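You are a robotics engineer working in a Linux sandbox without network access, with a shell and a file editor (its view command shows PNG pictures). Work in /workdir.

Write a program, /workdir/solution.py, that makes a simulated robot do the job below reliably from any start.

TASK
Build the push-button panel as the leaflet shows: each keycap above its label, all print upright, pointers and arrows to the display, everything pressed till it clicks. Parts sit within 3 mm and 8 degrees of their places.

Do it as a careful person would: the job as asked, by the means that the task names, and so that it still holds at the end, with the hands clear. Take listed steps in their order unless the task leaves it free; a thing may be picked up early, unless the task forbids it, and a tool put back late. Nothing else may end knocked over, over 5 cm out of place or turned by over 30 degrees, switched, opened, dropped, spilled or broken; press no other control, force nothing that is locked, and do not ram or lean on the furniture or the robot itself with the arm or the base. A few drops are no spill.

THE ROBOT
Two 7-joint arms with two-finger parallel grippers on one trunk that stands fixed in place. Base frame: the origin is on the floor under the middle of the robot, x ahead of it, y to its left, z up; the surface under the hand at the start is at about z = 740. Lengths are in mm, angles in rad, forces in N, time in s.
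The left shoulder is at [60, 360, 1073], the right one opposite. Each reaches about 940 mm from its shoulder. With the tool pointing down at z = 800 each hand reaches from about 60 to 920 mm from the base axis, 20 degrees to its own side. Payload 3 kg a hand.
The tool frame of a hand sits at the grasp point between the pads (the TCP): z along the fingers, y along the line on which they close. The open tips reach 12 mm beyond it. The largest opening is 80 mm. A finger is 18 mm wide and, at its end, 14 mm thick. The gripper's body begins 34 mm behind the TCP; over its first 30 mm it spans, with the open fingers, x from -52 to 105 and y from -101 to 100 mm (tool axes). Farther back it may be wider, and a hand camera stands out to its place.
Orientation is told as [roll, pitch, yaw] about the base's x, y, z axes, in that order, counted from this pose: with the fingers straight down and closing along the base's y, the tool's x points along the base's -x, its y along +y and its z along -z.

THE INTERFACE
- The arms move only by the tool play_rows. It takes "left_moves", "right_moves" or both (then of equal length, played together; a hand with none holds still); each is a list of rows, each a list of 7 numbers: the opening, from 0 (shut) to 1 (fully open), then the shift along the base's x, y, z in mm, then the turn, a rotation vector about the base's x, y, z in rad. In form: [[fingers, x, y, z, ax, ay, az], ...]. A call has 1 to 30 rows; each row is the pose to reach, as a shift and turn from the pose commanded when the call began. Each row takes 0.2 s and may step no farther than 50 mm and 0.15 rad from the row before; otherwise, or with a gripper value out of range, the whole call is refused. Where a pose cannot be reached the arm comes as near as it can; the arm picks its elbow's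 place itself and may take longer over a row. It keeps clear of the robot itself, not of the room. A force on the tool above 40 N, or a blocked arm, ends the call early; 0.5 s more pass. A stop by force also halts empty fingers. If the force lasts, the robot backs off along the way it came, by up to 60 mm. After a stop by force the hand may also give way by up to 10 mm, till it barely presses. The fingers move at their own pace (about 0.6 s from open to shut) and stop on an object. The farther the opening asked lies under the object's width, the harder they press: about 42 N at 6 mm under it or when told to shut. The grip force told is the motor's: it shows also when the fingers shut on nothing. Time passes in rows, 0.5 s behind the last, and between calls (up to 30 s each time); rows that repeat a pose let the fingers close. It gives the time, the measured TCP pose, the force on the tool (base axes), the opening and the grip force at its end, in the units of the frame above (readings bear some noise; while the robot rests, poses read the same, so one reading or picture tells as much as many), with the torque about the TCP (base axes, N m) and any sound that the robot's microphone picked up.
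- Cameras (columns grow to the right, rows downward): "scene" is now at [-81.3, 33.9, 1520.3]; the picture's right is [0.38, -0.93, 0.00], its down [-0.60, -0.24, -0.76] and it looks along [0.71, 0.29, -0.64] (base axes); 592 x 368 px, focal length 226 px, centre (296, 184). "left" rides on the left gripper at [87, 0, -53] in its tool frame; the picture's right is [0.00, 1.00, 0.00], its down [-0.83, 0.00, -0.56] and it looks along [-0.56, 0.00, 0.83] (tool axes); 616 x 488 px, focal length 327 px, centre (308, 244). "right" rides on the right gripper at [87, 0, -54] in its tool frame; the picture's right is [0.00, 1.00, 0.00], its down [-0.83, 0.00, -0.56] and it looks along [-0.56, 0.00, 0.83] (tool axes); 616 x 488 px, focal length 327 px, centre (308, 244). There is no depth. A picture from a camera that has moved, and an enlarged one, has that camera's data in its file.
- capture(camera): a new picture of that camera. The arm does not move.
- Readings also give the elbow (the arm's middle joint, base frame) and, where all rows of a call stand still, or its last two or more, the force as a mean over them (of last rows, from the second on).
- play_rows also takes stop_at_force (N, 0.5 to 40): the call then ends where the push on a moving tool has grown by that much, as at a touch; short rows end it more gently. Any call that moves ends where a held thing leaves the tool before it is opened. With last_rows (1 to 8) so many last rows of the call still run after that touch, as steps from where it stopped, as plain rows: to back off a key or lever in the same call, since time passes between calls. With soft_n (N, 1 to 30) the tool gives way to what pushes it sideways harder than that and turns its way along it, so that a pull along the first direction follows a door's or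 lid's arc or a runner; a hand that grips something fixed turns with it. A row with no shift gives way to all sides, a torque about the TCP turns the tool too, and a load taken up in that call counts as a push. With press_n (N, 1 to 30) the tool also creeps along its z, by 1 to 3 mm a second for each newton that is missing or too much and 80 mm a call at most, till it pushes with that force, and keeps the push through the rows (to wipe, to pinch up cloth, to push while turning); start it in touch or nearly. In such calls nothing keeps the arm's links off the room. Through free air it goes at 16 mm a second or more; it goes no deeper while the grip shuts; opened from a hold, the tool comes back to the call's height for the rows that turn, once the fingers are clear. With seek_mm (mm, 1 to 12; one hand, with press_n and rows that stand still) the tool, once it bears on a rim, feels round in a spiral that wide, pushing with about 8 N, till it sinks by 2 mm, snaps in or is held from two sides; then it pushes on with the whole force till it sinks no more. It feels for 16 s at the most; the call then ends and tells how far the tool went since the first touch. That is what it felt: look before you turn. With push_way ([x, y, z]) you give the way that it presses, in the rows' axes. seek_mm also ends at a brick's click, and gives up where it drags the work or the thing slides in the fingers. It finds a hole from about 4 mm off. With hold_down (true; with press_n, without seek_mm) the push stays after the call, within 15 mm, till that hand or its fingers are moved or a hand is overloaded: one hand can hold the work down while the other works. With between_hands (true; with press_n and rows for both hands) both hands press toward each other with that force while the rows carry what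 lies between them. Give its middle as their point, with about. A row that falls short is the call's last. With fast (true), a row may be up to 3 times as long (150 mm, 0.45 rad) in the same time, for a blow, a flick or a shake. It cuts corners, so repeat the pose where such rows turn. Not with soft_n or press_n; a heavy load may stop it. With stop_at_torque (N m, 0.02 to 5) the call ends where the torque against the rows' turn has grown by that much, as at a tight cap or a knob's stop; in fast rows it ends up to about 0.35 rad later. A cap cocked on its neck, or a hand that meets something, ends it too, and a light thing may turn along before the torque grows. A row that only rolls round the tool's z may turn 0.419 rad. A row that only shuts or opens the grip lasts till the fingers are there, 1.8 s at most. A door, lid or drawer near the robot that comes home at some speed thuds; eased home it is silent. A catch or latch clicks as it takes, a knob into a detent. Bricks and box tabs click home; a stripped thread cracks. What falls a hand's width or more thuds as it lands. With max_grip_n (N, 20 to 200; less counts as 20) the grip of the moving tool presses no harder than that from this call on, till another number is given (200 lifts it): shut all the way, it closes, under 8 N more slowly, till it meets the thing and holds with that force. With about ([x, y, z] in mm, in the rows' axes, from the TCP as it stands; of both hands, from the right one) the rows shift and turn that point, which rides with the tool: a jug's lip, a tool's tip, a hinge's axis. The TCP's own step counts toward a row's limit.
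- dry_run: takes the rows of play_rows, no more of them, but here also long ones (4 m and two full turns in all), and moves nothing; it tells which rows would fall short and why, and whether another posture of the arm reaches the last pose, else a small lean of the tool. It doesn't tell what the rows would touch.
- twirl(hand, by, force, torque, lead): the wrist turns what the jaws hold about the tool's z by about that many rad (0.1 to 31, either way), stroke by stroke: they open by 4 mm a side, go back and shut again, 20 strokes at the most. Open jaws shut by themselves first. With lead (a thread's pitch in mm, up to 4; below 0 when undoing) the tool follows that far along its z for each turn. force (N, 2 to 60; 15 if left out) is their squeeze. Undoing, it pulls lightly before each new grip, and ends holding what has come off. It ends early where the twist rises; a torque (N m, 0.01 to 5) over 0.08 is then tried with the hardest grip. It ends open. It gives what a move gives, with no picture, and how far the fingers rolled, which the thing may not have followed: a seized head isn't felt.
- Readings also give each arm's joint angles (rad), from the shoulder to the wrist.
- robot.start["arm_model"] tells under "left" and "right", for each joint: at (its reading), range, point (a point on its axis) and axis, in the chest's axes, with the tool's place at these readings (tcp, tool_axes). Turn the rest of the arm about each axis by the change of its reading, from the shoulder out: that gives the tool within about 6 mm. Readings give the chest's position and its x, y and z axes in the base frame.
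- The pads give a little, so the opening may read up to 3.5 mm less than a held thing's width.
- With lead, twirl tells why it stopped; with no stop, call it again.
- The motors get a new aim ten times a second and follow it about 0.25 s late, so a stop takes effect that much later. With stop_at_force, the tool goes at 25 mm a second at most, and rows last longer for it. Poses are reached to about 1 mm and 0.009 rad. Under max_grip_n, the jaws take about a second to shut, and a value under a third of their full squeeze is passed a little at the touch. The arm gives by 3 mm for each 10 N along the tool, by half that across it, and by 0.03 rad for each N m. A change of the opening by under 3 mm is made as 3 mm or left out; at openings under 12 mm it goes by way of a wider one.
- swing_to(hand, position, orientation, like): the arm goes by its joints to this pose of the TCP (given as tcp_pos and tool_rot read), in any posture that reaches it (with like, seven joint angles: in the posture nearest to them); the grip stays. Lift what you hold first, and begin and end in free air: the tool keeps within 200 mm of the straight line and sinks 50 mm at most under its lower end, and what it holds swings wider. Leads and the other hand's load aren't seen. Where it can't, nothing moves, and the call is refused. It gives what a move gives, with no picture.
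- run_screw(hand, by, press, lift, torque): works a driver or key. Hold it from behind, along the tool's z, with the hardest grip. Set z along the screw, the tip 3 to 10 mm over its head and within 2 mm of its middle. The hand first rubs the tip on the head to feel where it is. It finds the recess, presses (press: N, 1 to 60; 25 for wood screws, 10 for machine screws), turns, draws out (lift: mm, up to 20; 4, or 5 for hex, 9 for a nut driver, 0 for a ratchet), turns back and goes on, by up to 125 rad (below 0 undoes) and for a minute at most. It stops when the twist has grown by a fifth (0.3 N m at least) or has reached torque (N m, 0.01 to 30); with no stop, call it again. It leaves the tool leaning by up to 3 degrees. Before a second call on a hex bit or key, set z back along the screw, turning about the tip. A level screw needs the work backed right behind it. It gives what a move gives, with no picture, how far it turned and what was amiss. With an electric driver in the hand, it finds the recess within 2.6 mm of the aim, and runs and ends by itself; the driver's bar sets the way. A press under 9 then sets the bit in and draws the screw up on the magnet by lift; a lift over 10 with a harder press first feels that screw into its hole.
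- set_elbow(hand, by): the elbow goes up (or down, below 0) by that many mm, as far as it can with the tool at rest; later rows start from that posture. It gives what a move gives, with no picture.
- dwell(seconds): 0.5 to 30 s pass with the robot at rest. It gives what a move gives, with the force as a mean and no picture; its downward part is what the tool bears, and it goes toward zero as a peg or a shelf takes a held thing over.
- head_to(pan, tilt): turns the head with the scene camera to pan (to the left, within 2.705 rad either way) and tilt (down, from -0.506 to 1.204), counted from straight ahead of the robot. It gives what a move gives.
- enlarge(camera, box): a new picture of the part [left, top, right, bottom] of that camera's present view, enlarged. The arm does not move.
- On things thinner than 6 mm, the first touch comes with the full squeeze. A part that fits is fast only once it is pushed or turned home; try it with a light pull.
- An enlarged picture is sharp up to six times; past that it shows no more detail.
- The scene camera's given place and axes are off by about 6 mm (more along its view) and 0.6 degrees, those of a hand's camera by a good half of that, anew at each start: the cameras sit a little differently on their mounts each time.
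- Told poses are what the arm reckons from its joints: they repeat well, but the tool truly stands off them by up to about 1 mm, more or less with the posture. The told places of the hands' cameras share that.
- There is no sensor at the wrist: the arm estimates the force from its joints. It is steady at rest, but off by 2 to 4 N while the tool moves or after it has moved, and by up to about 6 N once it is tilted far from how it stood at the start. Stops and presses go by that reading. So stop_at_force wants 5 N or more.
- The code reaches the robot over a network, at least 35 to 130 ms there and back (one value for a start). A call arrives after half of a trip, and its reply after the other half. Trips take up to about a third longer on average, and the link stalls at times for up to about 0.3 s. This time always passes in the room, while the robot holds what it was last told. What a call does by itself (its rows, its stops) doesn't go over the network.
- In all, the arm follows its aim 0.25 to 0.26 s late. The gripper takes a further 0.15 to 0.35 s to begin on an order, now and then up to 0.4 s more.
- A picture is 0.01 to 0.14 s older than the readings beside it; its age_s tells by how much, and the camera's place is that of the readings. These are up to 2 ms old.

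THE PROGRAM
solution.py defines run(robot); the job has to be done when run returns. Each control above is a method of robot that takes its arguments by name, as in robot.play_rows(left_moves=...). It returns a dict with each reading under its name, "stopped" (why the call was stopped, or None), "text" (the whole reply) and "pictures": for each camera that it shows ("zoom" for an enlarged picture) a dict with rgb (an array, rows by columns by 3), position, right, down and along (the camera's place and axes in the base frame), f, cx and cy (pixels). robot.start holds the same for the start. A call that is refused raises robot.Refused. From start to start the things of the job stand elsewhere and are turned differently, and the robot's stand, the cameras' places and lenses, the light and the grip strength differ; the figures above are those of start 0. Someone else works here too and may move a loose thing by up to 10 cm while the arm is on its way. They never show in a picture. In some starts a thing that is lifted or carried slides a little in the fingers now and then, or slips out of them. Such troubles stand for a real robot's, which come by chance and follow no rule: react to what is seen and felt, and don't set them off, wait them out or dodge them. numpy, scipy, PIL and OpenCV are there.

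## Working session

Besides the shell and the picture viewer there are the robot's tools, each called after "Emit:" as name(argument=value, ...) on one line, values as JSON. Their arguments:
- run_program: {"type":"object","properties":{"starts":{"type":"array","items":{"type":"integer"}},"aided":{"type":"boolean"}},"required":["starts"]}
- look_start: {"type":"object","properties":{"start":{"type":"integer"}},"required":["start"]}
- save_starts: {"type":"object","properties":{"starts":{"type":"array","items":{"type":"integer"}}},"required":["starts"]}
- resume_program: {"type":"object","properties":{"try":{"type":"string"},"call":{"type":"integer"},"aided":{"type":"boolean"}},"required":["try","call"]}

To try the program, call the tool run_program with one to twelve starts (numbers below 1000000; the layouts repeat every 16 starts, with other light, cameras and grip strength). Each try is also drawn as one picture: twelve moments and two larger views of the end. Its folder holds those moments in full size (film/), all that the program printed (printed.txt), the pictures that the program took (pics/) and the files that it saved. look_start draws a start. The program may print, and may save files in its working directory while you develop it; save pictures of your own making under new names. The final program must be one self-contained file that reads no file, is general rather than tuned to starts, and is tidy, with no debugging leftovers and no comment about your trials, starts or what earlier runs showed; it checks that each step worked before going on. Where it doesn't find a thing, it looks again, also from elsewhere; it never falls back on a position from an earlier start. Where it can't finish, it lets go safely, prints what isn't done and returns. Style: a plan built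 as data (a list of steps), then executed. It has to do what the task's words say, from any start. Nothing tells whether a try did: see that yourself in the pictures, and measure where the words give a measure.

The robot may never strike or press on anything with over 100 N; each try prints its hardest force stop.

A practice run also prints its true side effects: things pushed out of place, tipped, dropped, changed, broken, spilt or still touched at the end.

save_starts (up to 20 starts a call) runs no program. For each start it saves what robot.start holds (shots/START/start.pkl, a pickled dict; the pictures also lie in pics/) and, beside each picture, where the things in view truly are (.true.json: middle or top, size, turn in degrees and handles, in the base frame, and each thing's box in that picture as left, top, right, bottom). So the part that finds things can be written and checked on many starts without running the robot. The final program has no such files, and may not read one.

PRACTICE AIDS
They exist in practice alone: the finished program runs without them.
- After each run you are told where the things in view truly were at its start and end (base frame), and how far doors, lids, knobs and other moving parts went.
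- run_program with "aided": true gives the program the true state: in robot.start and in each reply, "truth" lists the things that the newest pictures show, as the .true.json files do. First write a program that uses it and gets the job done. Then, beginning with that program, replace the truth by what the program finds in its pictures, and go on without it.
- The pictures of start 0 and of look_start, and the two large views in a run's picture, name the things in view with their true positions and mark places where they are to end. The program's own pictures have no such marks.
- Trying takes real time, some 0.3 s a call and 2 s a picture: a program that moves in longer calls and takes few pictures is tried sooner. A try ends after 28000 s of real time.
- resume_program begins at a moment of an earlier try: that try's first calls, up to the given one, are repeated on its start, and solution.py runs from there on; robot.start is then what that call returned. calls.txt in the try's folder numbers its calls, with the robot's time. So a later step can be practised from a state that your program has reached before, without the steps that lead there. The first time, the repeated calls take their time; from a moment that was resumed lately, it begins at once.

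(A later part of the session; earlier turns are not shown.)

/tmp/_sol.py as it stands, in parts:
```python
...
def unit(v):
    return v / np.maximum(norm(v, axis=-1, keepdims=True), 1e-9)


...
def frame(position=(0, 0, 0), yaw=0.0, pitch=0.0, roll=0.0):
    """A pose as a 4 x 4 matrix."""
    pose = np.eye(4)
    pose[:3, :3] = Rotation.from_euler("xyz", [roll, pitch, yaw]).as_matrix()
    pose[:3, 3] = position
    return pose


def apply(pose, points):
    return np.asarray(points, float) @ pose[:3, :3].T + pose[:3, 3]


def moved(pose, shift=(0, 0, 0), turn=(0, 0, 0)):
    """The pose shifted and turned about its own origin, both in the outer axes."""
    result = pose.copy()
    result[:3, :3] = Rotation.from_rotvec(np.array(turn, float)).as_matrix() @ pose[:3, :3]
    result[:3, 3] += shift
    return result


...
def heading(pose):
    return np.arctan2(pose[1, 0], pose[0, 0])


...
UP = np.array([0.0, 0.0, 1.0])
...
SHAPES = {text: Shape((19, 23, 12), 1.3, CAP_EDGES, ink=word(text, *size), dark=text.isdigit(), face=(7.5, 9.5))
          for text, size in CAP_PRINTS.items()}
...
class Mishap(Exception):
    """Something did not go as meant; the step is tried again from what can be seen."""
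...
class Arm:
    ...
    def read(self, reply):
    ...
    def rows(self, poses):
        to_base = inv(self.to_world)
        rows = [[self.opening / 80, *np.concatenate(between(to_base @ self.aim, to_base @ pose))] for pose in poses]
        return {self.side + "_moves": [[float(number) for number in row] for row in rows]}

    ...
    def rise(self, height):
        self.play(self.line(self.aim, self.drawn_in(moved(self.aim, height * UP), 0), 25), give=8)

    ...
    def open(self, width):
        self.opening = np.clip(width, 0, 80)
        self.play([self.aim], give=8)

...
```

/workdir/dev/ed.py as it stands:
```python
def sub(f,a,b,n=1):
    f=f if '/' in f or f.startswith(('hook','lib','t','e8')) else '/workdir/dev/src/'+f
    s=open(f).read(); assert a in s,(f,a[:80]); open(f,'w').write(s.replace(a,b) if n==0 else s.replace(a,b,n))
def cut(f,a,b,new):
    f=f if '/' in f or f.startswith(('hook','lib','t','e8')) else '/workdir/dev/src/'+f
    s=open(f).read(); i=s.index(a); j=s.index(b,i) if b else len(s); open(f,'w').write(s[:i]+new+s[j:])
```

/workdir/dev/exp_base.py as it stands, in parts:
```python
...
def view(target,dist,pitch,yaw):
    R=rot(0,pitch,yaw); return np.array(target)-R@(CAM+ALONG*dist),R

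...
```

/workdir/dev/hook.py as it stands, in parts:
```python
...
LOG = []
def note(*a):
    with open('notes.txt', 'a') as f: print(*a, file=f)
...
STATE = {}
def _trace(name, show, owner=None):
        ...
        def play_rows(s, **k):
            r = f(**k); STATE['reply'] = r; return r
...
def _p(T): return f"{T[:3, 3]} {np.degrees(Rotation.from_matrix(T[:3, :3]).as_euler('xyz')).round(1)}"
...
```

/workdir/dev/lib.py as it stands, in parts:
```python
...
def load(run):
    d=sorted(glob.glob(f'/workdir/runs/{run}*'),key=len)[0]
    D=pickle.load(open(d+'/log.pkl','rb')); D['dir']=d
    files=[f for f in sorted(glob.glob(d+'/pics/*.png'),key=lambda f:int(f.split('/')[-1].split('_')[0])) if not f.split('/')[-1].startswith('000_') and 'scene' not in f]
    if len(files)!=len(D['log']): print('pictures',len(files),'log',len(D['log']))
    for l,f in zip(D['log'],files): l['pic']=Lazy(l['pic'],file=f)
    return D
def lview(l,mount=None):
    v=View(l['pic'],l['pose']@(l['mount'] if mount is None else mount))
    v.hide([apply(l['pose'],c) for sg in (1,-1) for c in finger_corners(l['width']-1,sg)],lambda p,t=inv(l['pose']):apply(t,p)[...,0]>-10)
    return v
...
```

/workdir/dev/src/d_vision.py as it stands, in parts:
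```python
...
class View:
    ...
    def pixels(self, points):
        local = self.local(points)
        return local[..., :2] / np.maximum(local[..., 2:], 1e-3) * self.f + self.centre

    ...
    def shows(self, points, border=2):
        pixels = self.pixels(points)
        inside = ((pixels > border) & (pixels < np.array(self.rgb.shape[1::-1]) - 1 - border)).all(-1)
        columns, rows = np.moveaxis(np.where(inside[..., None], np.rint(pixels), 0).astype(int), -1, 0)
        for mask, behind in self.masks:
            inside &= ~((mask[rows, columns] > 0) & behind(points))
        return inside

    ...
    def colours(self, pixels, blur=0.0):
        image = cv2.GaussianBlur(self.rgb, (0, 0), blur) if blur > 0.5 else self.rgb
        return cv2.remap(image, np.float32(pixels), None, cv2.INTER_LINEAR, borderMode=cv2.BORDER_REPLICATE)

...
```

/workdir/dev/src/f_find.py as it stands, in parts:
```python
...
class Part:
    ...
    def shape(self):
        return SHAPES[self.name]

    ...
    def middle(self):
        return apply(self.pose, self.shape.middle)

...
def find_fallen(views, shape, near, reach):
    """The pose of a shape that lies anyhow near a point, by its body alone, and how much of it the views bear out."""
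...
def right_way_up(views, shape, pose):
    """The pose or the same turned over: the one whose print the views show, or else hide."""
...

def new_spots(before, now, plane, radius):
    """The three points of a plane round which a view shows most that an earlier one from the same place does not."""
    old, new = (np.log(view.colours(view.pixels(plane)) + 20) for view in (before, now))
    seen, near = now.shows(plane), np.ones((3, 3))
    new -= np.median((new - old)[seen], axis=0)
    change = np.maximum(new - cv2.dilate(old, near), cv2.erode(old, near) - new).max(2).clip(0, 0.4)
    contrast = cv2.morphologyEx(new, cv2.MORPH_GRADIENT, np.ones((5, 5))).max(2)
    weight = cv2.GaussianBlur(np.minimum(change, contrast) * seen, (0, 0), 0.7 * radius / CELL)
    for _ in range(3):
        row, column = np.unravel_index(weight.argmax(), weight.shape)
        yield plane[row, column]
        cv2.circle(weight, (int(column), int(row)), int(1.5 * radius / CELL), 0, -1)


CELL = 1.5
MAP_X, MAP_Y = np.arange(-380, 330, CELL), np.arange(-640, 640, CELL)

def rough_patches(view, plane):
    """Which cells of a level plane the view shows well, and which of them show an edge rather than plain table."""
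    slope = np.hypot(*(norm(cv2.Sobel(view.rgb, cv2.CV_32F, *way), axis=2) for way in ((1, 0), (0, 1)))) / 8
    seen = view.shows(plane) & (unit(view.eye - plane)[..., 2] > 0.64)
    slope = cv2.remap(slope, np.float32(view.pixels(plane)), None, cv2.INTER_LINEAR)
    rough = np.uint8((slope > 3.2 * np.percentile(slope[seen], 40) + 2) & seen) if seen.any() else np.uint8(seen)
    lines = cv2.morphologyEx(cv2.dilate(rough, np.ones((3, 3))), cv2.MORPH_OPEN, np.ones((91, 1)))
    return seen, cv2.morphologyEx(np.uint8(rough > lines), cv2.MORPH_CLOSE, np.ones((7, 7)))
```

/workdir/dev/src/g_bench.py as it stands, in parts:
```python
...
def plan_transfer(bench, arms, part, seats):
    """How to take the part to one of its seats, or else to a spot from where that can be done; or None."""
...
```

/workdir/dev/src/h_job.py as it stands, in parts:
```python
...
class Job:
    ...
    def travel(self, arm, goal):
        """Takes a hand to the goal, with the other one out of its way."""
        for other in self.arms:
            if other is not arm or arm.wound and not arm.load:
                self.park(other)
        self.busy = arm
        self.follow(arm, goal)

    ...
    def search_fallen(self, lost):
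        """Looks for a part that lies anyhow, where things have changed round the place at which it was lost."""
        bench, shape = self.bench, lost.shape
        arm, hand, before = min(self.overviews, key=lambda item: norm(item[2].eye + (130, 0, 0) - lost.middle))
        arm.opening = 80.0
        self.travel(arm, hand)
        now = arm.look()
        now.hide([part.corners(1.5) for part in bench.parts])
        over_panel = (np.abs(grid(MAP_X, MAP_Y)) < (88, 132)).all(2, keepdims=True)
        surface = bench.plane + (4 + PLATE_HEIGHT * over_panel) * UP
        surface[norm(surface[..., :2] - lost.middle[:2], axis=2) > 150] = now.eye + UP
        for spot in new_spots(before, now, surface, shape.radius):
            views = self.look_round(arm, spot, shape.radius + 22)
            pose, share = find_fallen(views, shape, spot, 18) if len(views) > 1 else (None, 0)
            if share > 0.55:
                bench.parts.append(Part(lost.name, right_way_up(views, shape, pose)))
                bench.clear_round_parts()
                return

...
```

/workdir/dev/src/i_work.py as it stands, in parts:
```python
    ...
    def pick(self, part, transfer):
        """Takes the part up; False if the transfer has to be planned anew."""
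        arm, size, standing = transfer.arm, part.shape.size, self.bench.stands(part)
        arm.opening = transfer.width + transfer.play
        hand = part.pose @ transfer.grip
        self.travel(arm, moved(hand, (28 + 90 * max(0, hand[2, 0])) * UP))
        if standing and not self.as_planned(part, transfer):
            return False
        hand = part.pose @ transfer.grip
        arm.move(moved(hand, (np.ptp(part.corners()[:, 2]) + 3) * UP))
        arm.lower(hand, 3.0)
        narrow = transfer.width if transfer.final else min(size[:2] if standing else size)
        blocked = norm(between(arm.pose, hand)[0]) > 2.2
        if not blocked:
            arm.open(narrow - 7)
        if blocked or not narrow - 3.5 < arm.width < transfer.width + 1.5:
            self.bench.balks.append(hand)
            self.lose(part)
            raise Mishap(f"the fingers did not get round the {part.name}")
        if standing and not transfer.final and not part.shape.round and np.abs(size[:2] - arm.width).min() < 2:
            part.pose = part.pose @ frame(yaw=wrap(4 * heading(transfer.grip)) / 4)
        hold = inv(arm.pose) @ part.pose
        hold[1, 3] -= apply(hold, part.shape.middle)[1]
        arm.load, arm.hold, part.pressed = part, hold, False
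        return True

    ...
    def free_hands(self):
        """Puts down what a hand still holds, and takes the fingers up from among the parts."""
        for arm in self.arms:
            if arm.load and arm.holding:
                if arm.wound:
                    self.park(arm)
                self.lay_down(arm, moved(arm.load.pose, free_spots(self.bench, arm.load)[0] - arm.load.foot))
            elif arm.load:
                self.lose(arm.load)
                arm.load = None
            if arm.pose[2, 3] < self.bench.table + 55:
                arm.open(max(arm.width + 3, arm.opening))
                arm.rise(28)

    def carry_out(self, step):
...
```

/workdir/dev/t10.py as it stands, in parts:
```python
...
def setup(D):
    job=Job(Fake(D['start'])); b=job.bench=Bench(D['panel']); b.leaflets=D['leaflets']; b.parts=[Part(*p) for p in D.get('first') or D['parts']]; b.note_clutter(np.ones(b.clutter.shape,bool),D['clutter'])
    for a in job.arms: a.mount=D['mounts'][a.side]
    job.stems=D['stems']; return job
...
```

```bash
cd /workdir/dev; python - <<'E'
from ed import *
sub('i_work.py','''            if arm.pose[2, 3] < self.bench.table + 55:
                arm.open(max(arm.width + 3, arm.opening))
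                arm.rise(28)
''','')
sub('i_work.py','"""Puts down what a hand still holds, and takes the fingers up from among the parts."""','"""Puts down what a hand still holds, and notes what one has lost."""')
sub('i_work.py','''            self.bench.balks.append(hand)
''','''            arm.open(transfer.width + transfer.play)
            arm.rise(28)
            self.bench.balks.append(hand)
''')
sub('h_job.py','''        surface[norm(surface[..., :2] - lost.middle[:2], axis=2) > 150] = now.eye + UP
        for spot in new_spots(before, now, surface, shape.radius):''','''        area = now.shows(surface) & (norm(surface - lost.middle, axis=2) < 160)
        for spot in new_spots(before, now, surface, area, shape.radius):''')
cut('f_find.py','def new_spots(','CELL = 1.5','')
sub('f_find.py','''def rough_patches(''','''def new_spots(before, now, surface, area, radius):
    """The three points in an area of the map round which a view differs most from an earlier one, taken alike."""
    old, new = (np.log(view.colours(view.pixels(surface)) + 20) for view in (before, now))
    new -= np.median((new - old).reshape(-1, 3)[now.shows(surface).ravel()], axis=0)
    near = np.ones((3, 3))
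    change = np.maximum(new - cv2.dilate(old, near), cv2.erode(old, near) - new).max(2).clip(0, 0.4)
    contrast = cv2.morphologyEx(new, cv2.MORPH_GRADIENT, np.ones((5, 5))).max(2)
    weight = cv2.GaussianBlur(np.minimum(change, contrast) * area, (0, 0), 0.7 * radius / CELL)
    for _ in range(3):
        row, column = np.unravel_index(weight.argmax(), weight.shape)
        if weight[row, column] > 0:
            yield surface[row, column]
        cv2.circle(weight, (int(column), int(row)), int(1.5 * radius / CELL), 0, -1)


def rough_patches(''')
sub('f_find.py','np.median((new - old).reshape(-1, 3)[now.shows(surface).ravel()], axis=0)','np.median((new - old)[now.shows(surface)], axis=0)')
E
cat >> e8.py <<'E'
_trace('find_fallen', lambda r, v, s, n, *a: LOG[-1].update(fallen=(STATE['job'].lost.name, r[0], len(v)), near=n, parts=[(p.name, p.pose) for p in STATE['job'].bench.parts]) or (len(v), n, apply(r[0], s.middle), round(r[1], 2)))
_trace('right_way_up', lambda r, v, s, p: LOG[-1].update(fallen=(STATE['job'].lost.name, r, len(v))) or ('tilt', round(np.degrees(np.arccos(np.clip(r[2, 2], -1, 1))))))
_trace('plan_righting', lambda t, b, a, p: t and ('hand', _p(p.pose @ t.grip), 'w', round(t.width), 'to', round(np.degrees(np.arccos(np.clip(t.goal[2, 2], -1, 1))))))
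E
cat > e13.py <<'E'
_insert = Job.insert
_done = set()
def _insert2(job, step, t):
    arm, part, b = t.arm, t.arm.load, job.bench
    rng = STATE.setdefault('rng', np.random.default_rng(int(job.robot.start['pictures']['left']['rgb'].sum()) % 1000))
    if step in _done or rng.random() > DROP: _done.add(step); return _insert(job, step, t)
    _done.add(step)
    a, z = part.pose[:3, 3], t.goal[:3, 3]
    line = np.linspace(a, z, 200); loc = apply(inv(b.panel), line)
    ok = line[(np.abs(loc[:, :2]) < (100, 160)).all(1)]
    at = ok[rng.integers(len(ok))] if rng.random() > 0.1 else z
    way = unit((z - a) * (1, 1, 0)) * (at is not z)
    goal = frame((*at[:2], b.panel[2, 3] + 30), heading(t.goal) + (rng.uniform(-.5, .5) if at is not z else 0)) @ inv(arm.hold)
    job.travel(arm, moved(goal, -way * 70))
    w = arm.opening; rows = arm.rows([moved(goal, way * d) for d in (-35, 0, 20)])
    for r in rows[arm.side + '_moves']: r[0] = min(1, (arm.width + 10) / 80)
    arm.read(job.robot.play_rows(**rows)); arm.aim = moved(goal, way * 20)
    arm.load = None; arm.opening = arm.width; arm.rise(25); arm.open(w); arm.load = part
    note('DROP at', apply(inv(b.panel), at)[:2].round())
    raise Mishap('dropped')
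Job.insert = _insert2
_carry3 = Job.carry_out
def _carry4(job, step):
    try: _carry3(job, step)
    except Mishap as e:
        note('FAILED', step.part, e); STATE['fails'] = STATE.get('fails', 0) + 1
        if STATE['fails'] > 1: raise
Job.carry_out = _carry4
DROP = 1.0
E
cd ..; python dev/build.py dev/hook.py dev/e8.py dev/e13.py; python -c "import solution"; cd dev; python - <<'E'
from t38 import *
END=pickle.load(open('/tmp/end.pkl','rb'))
D=load('027_start4'); job=setup(D); b=job.bench
for d in D['drops'][:3]:
    b.parts=[Part(n,p,s) for n,p,s in d['parts']]
    views=[lview(D['log'][n]) for n in d['looks']]; sh=SHAPES[d['name']]
    pose,share=find_fallen(views,sh,np.array(END['027_start4'][d['name']]),16); p=Part(d['name'],right_way_up(views,sh,pose)); b.parts.append(p)
    t0=time.time(); t=plan_transfer(b,job.arms,p,[])
    e=lambda T:np.degrees(Rotation.from_matrix(T[:3,:3]).as_euler('xyz')).round()
    print(d['name'],np.degrees(p.tilt),t and (t.arm.side,e(p.pose@t.grip),e(t.goal@t.grip),t.width,t.play,t.cost,np.degrees(np.arccos(t.goal[2,2]))),time.time()-t0)
E
```

```text
4 155.5463255178929 ('right', array([  0., -26., 180.]), array([  0.,  52., 180.]), np.float64(23.373992556874242), 12, np.float64(9.368854182769178), np.float64(78.22570937863179)) 8.296230792999268
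5 105.67844291213903 ('left', array([ -0., -26., -22.]), array([  0.,  52., -90.]), np.float64(23.387082497850457), 8, np.float64(8.878205363492327), np.float64(28.364170299692958)) 8.665740013122559
6 157.4643108199872 ('right', array([ -0., -26.,  90.]), array([ -0.,  52., 135.]), np.float64(23.350433426263862), 12, np.float64(8.045420792078616), np.float64(80.12304139832614)) 8.749287366867065
```

Emit:
run_program(starts=[4])

```text
start 4: the program ran to its end; ended at 4055 s after 3042 calls; force stops 0; side effects: none; picture: runs/028_start4/film.png
truly, at the start (base frame, mm): time dial ring middle [880.0, 339.0, 744.0], turned -156.0 degrees; power dial ring middle [519.0, 192.0, 744.0], turned -66.0 degrees; button spring middle [753.0, 185.0, 746.0], turned 35.0 degrees; seven keycap middle [554.0, -275.0, 746.0], turned 33.0 degrees; start keycap middle [440.0, 29.0, 746.0], turned 78.0 degrees; two keycap middle [649.0, -385.0, 746.0], turned -148.0 degrees; four keycap middle [705.0, -221.0, 746.0], turned -115.0 degrees; nine keycap middle [392.0, -345.0, 746.0], turned -78.0 degrees; zero keycap middle [873.0, -272.0, 746.0], turned 52.0 degrees; stop keycap middle [502.0, -1.0, 746.0], turned 44.0 degrees; one keycap middle [597.0, -176.0, 746.0], turned 175.0 degrees; six keycap middle [779.0, -192.0, 746.0], turned -67.0 degrees; three keycap middle [750.0, -288.0, 746.0], turned -13.0 degrees; eight keycap middle [639.0, -257.0, 746.0], turned -120.0 degrees; five keycap middle [588.0, -322.0, 746.0], turned 89.0 degrees; pointer knob middle [783.0, -20.0, 749.0], turned -75.0 degrees
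truly, at the end (base frame, mm): time dial ring middle [667.0, 96.0, 764.0], turned -90.0 degrees; power dial ring middle [666.0, 36.0, 764.0], turned -90.0 degrees; start keycap middle [440.0, 29.0, 746.0], turned 78.0 degrees; two keycap middle [721.0, -56.0, 769.0], turned -89.0 degrees; four keycap middle [686.0, -20.0, 769.0], turned -90.0 degrees; nine keycap middle [392.0, -345.0, 746.0], turned -78.0 degrees; zero keycap middle [873.0, -272.0, 746.0], turned 52.0 degrees; stop keycap middle [502.0, -1.0, 746.0], turned 44.0 degrees; one keycap middle [721.0, -20.0, 769.0], turned -89.0 degrees; six keycap middle [588.0, -23.0, 766.0], turned -7.0 degrees; three keycap middle [721.0, -92.0, 769.0], turned -89.0 degrees; eight keycap middle [639.0, -257.0, 746.0], turned -120.0 degrees; five keycap middle [686.0, -56.0, 769.0], turned -90.0 degrees; pointer knob middle [699.0, 63.0, 782.0], turned -91.0 degrees; pointer knob middle [666.0, 96.0, 778.0], turned -90.0 degrees; clock display middle [717.0, 66.0, 766.0], turned -90.0 degrees
Stopped: the 6 was not found.
Not done: knob, 6, 7, 8, 9, STOP, 0, START.
```

```bash
cd /workdir/dev; cat > drops.sh <<'E'
#!/bin/bash
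# one line per step of a drop test
awk '/^== /{printf "\n%s:",$2; next} /^DROP/{printf " DROP%s%s",$3,$4$5; next} /^find_fallen/{printf " f%s",$NF; next} /^right_way_up/{printf "/t%s",$NF; next} /^plan_righting/{printf " R>%s",$NF; next} /^plan_transfer.*None/{printf " NOWAY"; next} /^pick True/{printf " pick"; next} /^pick False/{printf " replan"; next} /^  ! (attempt|free_hands|choose)/{m=$0; sub(/.*Mishap\(./,"",m); sub(/.\)$/,"",m); if (m!="dropped") printf " !(%s)",m; next} /^press/{printf " press"; next} /^inspect/{printf " %s%s%s",$2,$3,$4; next} /^FAILED/{printf " FAILED"}' /workdir/runs/$1/notes.txt | sed 's/np.float64//g' | cut -c1-${2:-330}; echo
E
chmod +x drops.sh; ./drops.sh 028_start4
```

```text
display: pick DROP[47.62.] f0.89/t0 R>0 pick pick [0.3-0.
bezel: pick DROP[54.77.] f0.75/t18 R>10 pick pick [0.40.5]CLICK
blue: pick DROP[33.127.] f0.72/t21 R>4 pick pick [0.7-0.4]
orange: pick DROP[-28.62.] f0.89/t15 R>7 pick pick [0.70.1]silent
knob: pick DROP[4.87.] f0.29 f0.3 f0.17 pick [0.80.4]CLICK
knob: f0.26 f0.25 f0.13 !(the knob was not found) f0.22 f0.24 f0.15 !(the knob was not found) f0.23 f0.32 f0.15 !(the knob was not found) f0.24 f0.13 f0.28 !(the knob was not found) f0.25 f0.13 f0.37 !(the knob was not found) f0.31 f0.29 f0.13 !(the knob was not found) f0.26 f0.3 f0.15 !(the knob was not found) f0.24 f0.18 f0.32
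spring: f0.26 f0.32 f0.16 pick DROP[-20.91.] f0.11 f0.83/t1 R>1 pick pick [1.31.2]silent
OPEN: pick DROP[-77.139.] !(the OPEN is no longer there) !(the OPEN is no longer there) !(the OPEN is no longer there) !(the OPEN is no longer there) !(the OPEN is no longer there) f0.74/t12 R>12 pick pick [0.10.1]CLICK
1: pick DROP[-5.-101.] f0.97/t1 R>1 pick pick [0.80.2]CLICK
2: pick DROP[37.-145.] pick [0.61.]
3: pick DROP[57.-102.] f0.8/t90 R>13 pick pick [0.41.]
4: pick DROP[23.-42.] f0.88/t29 R>12 pick pick [0.80.8]CLICK
5: pick DROP[-5.-132.] pick [0.20.8]CLICK
6: pick pick DROP[-15.-93.] f0.53 f0.21 f0.45 replan f0.34 f0.2 f0.41 replan f0.24 f0.43 f0.38 !(the 6 was not found) f0.5 f0.2 f0.41 !(the 6 was not found) f0.19 f0.38 f0.46 !(the 6 was not found) f0.2 f0.48 f0.31 !(the 6 was not found) f0.52 f0.24 f0.48 !(the 6 was not found) f0.5 f0.37 f0.46 !(the 6 was not found) f0.27 f0.28
```

```bash
cd /workdir; ls; ls dev dev/src; wc -l dev/src/*; cat dev/build.py
```

```text
dev
pics
runs
shots
solution.py
start0
dev:
ba1.pkl
ba1.py
ba2.pkl
ba2.py
brief.sh
build.py
dims.py
dims2.py
drops.sh
e1.py
e10.py
e11.py
e12.py
e13.py
e2.py
e3.py
e4.py
e5.py
e6.py
e7.py
e8.py
e9.py
ed.py
exp_base.py
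fitdims.py
fitparts.py
fitparts2.py
full.sh
geo.py
glyph_table.old
glyph_table.txt
glyphs.pkl
glyphs.py
glyphs2.py
hook.py
leaf.py
lib.py
mkglyphs.py
odd.sh
parts.pkl
runs16.py
src
src_before_fallen
t1.pkl
t1.py
t10.py
t11.py
t12.py
t13.py
t14.py
t15.py
t16.py
t17.py
t18.py
t19.py
t2.py
t20.py
t21.py
t22.py
t23.py
t24.py
t25.py
t26.py
t27.py
t28.py
t29.py
t3.py
t30.py
t31.py
t32.py
t33.py
t34.py
t35.py
t36.py
t37.py
t38.py
t39.py
t4.py
t40.py
t41.py
t5.py
t6.py
t7.py
t8.py
t9.py

dev/src:
a_head.py
b_geometry.py
c_shapes.py
d_vision.py
e_arm.py
f_find.py
g_bench.py
h_job.py
i_work.py
   17 dev/src/a_head.py
   43 dev/src/b_geometry.py
  210 dev/src/c_shapes.py
  165 dev/src/d_vision.py
  200 dev/src/e_arm.py
  199 dev/src/f_find.py
  292 dev/src/g_bench.py
  225 dev/src/h_job.py
  276 dev/src/i_work.py
 1627 total
import glob,sys
def source(extra=''):
    s=''.join(open(f).read() for f in sorted(glob.glob('/workdir/dev/src/*.py')))
    return s.replace('#GLYPHS#\n',open('/workdir/dev/glyph_table.txt').read()).rstrip()+'\n'+extra
if __name__=='__main__':
    open('/workdir/solution.py','w').write(source(''.join('\n\n'+open(f).read() for f in sys.argv[1:])))
```

```bash
cd /workdir/dev/src; cat a_head.py b_geometry.py c_shapes.py
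```

```text
"""Builds the push-button panel as its leaflet shows.

Lengths are in mm, angles in rad, forces in N. The frame of the panel and of each part has x toward the top of
its print, y to the left and z up; a part's origin is the middle of its underside.
"""
import base64
import itertools
from contextlib import suppress
from dataclasses import dataclass, replace

import cv2
import numpy as np
from numpy import pi
from numpy.linalg import inv, norm
from scipy.optimize import least_squares, linear_sum_assignment
from scipy.spatial.transform import Rotation

# ---------------------------------------------------------------- geometry

def unit(v):
    return v / np.maximum(norm(v, axis=-1, keepdims=True), 1e-9)


def wrap(angle):
    return (angle + pi) % (2 * pi) - pi


def frame(position=(0, 0, 0), yaw=0.0, pitch=0.0, roll=0.0):
    """A pose as a 4 x 4 matrix."""
    pose = np.eye(4)
    pose[:3, :3] = Rotation.from_euler("xyz", [roll, pitch, yaw]).as_matrix()
    pose[:3, 3] = position
    return pose


def apply(pose, points):
    return np.asarray(points, float) @ pose[:3, :3].T + pose[:3, 3]


def moved(pose, shift=(0, 0, 0), turn=(0, 0, 0)):
    """The pose shifted and turned about its own origin, both in the outer axes."""
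    result = pose.copy()
    result[:3, :3] = Rotation.from_rotvec(np.array(turn, float)).as_matrix() @ pose[:3, :3]
    result[:3, 3] += shift
    return result


def between(start, end):
    """The shift and turn that take one pose to another."""
    return end[:3, 3] - start[:3, 3], Rotation.from_matrix(end[:3, :3] @ start[:3, :3].T).as_rotvec()


def heading(pose):
    return np.arctan2(pose[1, 0], pose[0, 0])


def grid(*axes):
    return np.stack(np.meshgrid(*axes, indexing="ij"), -1)


# ---------------------------------------------------------------- what things look like

# Outlines of the printed words: loops of (column, row) bytes that fill a 255 x 255 box.
#GLYPHS#

UP = np.array([0.0, 0.0, 1.0])


def word(text, height, width, at=(0, 0)):
    """The loops of a printed word."""
    loops = [np.frombuffer(base64.b64decode(loop), np.uint8).reshape(-1, 2) for loop in GLYPHS[text].split()]
    return [(0.5 - loop[:, ::-1] / 255) * (height, width) + at for loop in loops]


def oblong(half_x, half_y, corner=0.0, at=(0, 0)):
    """A counter-clockwise loop round a rectangle with rounded corners; at the most that is a circle."""
    steps = np.linspace(0, pi / 2, 2 + int(corner)) if corner else np.zeros(1)
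    arcs = [np.array(sign) * (half_x - corner, half_y - corner)
            + corner * np.c_[np.cos(steps + k * pi / 2), np.sin(steps + k * pi / 2)]
            for k, sign in enumerate([(1, 1), (-1, 1), (-1, -1), (1, -1)])]
    return np.concatenate(arcs) + at


def trace(loop, z, step):
    """Evenly spaced points on a loop at height z, and the loop's directions there."""
    sides = np.roll(loop, -1, 0) - loop
    ends = np.cumsum(norm(sides, axis=1))
    count = max(4, int(ends[-1] / step))
    along = (np.arange(count) + 0.5) * ends[-1] / count
    k = np.searchsorted(ends, along)
    ways = unit(sides[k])
    points = loop[k] + sides[k] - ways * (ends[k] - along)[:, None]
    return np.c_[points, np.full(count, z)], np.c_[ways, np.zeros(count)]


def edge_rows(points, ways, outward, radius, spread=0.707):
    """Edges as rounded ridges: axis point, direction, outward direction, radius, cosine of half the open arc."""
    ones = np.ones((len(points), 1))
    return np.c_[points, ways * ones, outward * ones, radius * ones, spread * ones]


def rims(loop, height, radius, step, sign=1):
    """The upper and lower edge of a body with that ground plan, or with sign -1 of a hole."""
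    rows = []
    for z, way in ((height - radius, UP), (radius, -UP)):
        points, ways = trace(loop, z, step)
        outward = sign * np.cross(ways, UP)
        rows.append(edge_rows(points - radius * outward, ways, unit(outward + way), radius))
    return np.concatenate(rows)


def block(half_x, half_y, height, corner, radius):
    """The edges of a block with rounded corners and rims, or of a disc."""
    step = (half_x + half_y) / 22
    rows = [rims(oblong(half_x, half_y, corner), height, radius, step)]
    z = np.arange(radius + step / 2, height - radius, step)
    for sign in itertools.product((1, -1), repeat=2):
        axis = np.c_[np.outer(z * 0 + 1, np.array(sign) * (half_x - corner, half_y - corner)), z]
        rows.append(edge_rows(axis, UP, unit(np.array([*sign, 0.0])), corner))
    return np.concatenate(rows)


def coil(radius, wire, height, turns):
    """The edges of a wire spring with flat ends."""
    along = np.linspace(0, turns, 12 * turns + 1)
    z = np.interp(along, [0.75, turns - 0.75], [wire, height - wire])
    knots = np.c_[radius * np.cos(2 * pi * along), radius * np.sin(2 * pi * along), z]
    steps = np.diff(knots, axis=0)
    return np.concatenate([edge_rows(knots[:-1] + t * steps, unit(steps), UP, wire, -2) for t in (0.3, 0.7)])


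class Shape:
    """A thing's edges and print.

    size is (x, y, z); corner rounds the ground plan; the body repeats folds times a turn. ink holds the loops of
    the print, with the ink on their left; the print stands relief above the top, within the oblong face.
    """

    def __init__(self, size, corner, edges, folds=2, hole=None, ink=(), dark=False, face=None, relief=0.4):
        self.size, self.corner, self.edges, self.folds = np.array(size, float), corner, edges, folds
        self.hole, self.ink, self.dark, self.print_height = hole, ink, dark, size[2] + relief
        self.radius = norm(self.size[:2] / 2 - corner) + corner
        self.middle = np.array([0, 0, size[2] / 2])
        self.round = 2 * corner == size[0]
        if hole:
            self.edges = np.r_[edges, rims(oblong(*hole), size[2], 0, self.radius / 16, -1)]
        self.marks = self.mark_ways = np.zeros((0, 3))
        if ink:
            step = sum(cv2.arcLength(np.float32(loop), True) for loop in ink) / (900 if size[2] == 0 else 160)
            traces = [trace(loop[::-1] if dark else loop, self.print_height, step) for loop in ink]
            self.marks, self.mark_ways = map(np.concatenate, zip(*traces))
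        if face:
            self.paint(oblong(*face))

    def paint(self, area):
        """Notes points that cover an area of the top, and how light the print makes each."""
        cell = np.sqrt(cv2.contourArea(np.float32(area)) / 2500) / 4
        half = int(np.abs(area).max() / cell) + 4
        layers = np.zeros((3, 2 * half + 1, 2 * half + 1), np.uint8)
        for layer, loops in zip(layers, (self.ink, [area], [oblong(*np.add(self.hole, 3))] if self.hole else [])):
            cv2.fillPoly(layer, [np.int32((loop[:, ::-1] / cell + half) * 16) for loop in loops], 1, shift=4)
        rows, columns = np.nonzero((layers[1] > layers[2])[::4, ::4])
        shade = cv2.GaussianBlur(np.float32(layers[0]), (0, 0), 1.5)[rows * 4, columns * 4]
        x, y = (rows * 4 - half) * cell, (columns * 4 - half) * cell
        self.face = np.c_[x, y, np.full(len(x), self.print_height)]
        self.shadows = np.linalg.qr(np.array([x ** i * y ** j for i in range(4) for j in range(4 - i)]).T)[0]
        self.shade = self.pattern(-shade if self.dark else shade)

    def pattern(self, light):
        """The light on the face's points without its soft shadows, at unit length."""
        return unit(light - light @ self.shadows @ self.shadows.T)

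    def facing(self, eye):
        """How squarely the top faces the eye, from -1 to 1."""
        return unit(eye - 2 * self.middle)[2]

    def outline(self, eye, printed=True):
        """The edges seen from eye: points, directions, how exact each is, and whether its left must be lighter."""
        axis, ways, outward, radius, spread = np.split(self.edges, [3, 6, 9, 10], axis=1)
        side = unit(np.cross(ways, eye - axis))
        across = (side * outward).sum(1, keepdims=True)
        rim = (np.abs(across) > spread)[:, 0]
        ridge = ((np.cross(side, ways) * outward).sum(1) > 0.8) & (spread[:, 0] > 0) & (radius[:, 0] < 1.6)
        wire = spread[:, 0] < 0
        near = np.sign(across) * side * radius
        points = np.r_[(axis + near)[rim], (axis - near)[wire], (axis + outward * radius)[ridge]]
        ways = np.r_[ways[rim], ways[wire], ways[ridge]]
        trust = np.r_[np.ones(rim.sum() + wire.sum()), 1 / (1 + 4 * radius[ridge, 0])]
        if self.hole:
            inside = (np.abs(points[:, :2]) < np.add(self.hole, 0.1)).all(1) & (points[:, 2] < 0.1)
            at_top = points + (eye - points) * self.size[2] / eye[2]
            keep = ~inside | (np.abs(at_top[:, :2]) < self.hole).all(1)
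            points, ways, trust = points[keep], ways[keep], trust[keep]
        count = len(self.marks) if printed and self.facing(eye) > 0.15 else 0
        return (np.r_[points, self.marks[:count]], np.r_[ways, self.mark_ways[:count]], np.r_[trust, np.ones(count)],
                np.arange(len(points) + count) >= len(points))


def ring_marks():
    """The ticks and the arrow of a dial ring."""
    tick = oblong(TICK[0], TICK[1], at=(TICK[2], 0))
    turned = [tick @ frame(yaw=k * TICK[3])[:2, :2].T for k in range(-5, 6) if k]
    return turned + [np.array([(ARROW[0], 0), (ARROW[1], -ARROW[2]), (ARROW[1], ARROW[2])])]


TICK = (1.84, 0.55, 18.92, np.radians(27))
ARROW = (15.17, 21.63, 2.76)
CAP_PRINTS = {"0": (11.54, 7.71), "1": (11.55, 7.84), "2": (11.53, 7.95), "3": (11.53, 8.1), "4": (11.55, 9.01),
              "5": (11.55, 8.2), "6": (11.54, 7.85), "7": (11.55, 7.9), "8": (11.55, 8.05), "9": (11.54, 7.86),
              "STOP": (4.8, 17.25), "START": (3.88, 17.13)}
CAP_EDGES = block(9.5, 11.5, 12, 1.3, 1.3)
SHAPES = {text: Shape((19, 23, 12), 1.3, CAP_EDGES, ink=word(text, *size), dark=text.isdigit(), face=(7.5, 9.5))
          for text, size in CAP_PRINTS.items()}
RING = Shape((46, 46, 8), 23, block(23, 23, 8, 23, 0), 4, (6.85, 6.85), ring_marks(), face=(22, 22, 22))
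SHAPES.update({
    "display": Shape((26, 60, 11), 0.7, block(13, 30, 11, 0.7, 0.7), ink=word("12:00", 12.5, 43.04), face=(9, 25)),
    "bezel": Shape((40, 74, 13), 4, block(20, 37, 13, 4, 0), hole=(13.6, 30.6)),
    "blue ring": RING,
    "orange ring": RING,
    "knob": Shape((30, 30, 18), 15, block(15, 15, 18, 15, 1.2), 60, ink=[oblong(5.78, 1.32, at=(7.79, 0))],
                  face=(11.5, 11.5, 11.5), relief=0.6),
    "spring": Shape((13, 13, 12), 6.5, coil(6.05, 0.45, 12, 5), 1),
    "OPEN": Shape((28, 50, 17), 1.3, block(14, 25, 17, 1.3, 1.3), ink=word("OPEN", 8.25, 31.7), dark=True,
                  face=(8, 20)),
})


# The panel: its origin is the middle of the plate's top. A fitting is (x, y, half x, half y, height).
PLATE_HEIGHT = 20.0
KEY_STEMS = [(x, y) for x in (56, 21, -14, -49) for y in (-25, -61, -97)]
DIALS = {"TIME": (1, 91), "POWER": (1, 31)}
HEADER, PEG = (52, 61), (-57, 61)
LABEL_BELOW_STEM, LABEL_BELOW_DIAL = 14.7, 28.4
LABELS = {text: (7.2, 7.2 * width / height) for text, (height, width) in CAP_PRINTS.items()}
LABELS.update({"STOP": (6.6, 24.6), "START": (5.43, 24.6), "TIME": (7.2, 24.5), "POWER": (7.29, 37.6)})
FITTINGS = ([(*at, 6, 7, 2) for at in KEY_STEMS] + [(*at, 2.5, 3.5, 8) for at in KEY_STEMS]
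            + [(*at, 6.5, 6.5, 8) for at in DIALS.values()] + [(*at, 2, 3, 17) for at in DIALS.values()]
            + [(*HEADER, 3, 20, 5), (*PEG, 4.5, 4.5, 5)] + [(PEG[0], PEG[1] + y, 11, 4, 9) for y in (-18, 18)])
SLABS = [(0, 0, 79.5, 124.5, 0), (0, 0, 92.5, 124.5, -6.5), (0, 0, 80, 138, -6.5), (0, 0, 93, 151.5, -15)]


def bare_panel():
    """The panel as the upper edges of its slabs and fittings."""
    loops = [trace(oblong(a, b, at=(x, y)), z, 6 if a > 20 else 4) for x, y, a, b, z in SLABS + FITTINGS]
    return Shape((185, 297, 0), 0, np.concatenate([edge_rows(points, ways, UP, 0, -2) for points, ways in loops]))


def labelled_panel(labels):
    """The panel as its print; labels gives each word's place."""
    ink = [loop for text, at in labels.items() for loop in word(text, *LABELS[text], at=at)]
    return Shape((185, 297, 0), 0, np.zeros((0, 11)), ink=ink, dark=True)


# A leaflet stands on a wedge; its origin is the middle of its foot. Two of them stand about here, seen from the panel.
LEAFLET_WIDTH, LEAFLET_LENGTH, LEAFLET_LEAN, LEAFLET_RAISE = 420, 297, np.radians(30), 4
LEAFLET_PLACES = [(145, 0), (155, -730)]


def leaflet_foot():
    """The lower end of a leaflet: the edges of its sheet and of the frame printed on it."""
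    slope = np.array([np.sin(LEAFLET_LEAN), 0, np.cos(LEAFLET_LEAN)])
    edges = []
    for inset in (0, 9.7):
        start, half = LEAFLET_RAISE * UP + inset * slope, np.array([0, LEAFLET_WIDTH / 2 - inset, 0])
        edges.append(edge_rows(start + np.outer(np.arange(-0.98, 1, 0.04), half), (0, 1, 0), UP, 0, -2))
        edges += [edge_rows(start + np.outer(np.arange(3, 100, 2.5), slope) + side, slope, UP, 0, -2)
                  for side in (half, -half)]
    return Shape((0, LEAFLET_WIDTH, 0), 0, np.concatenate(edges))
```

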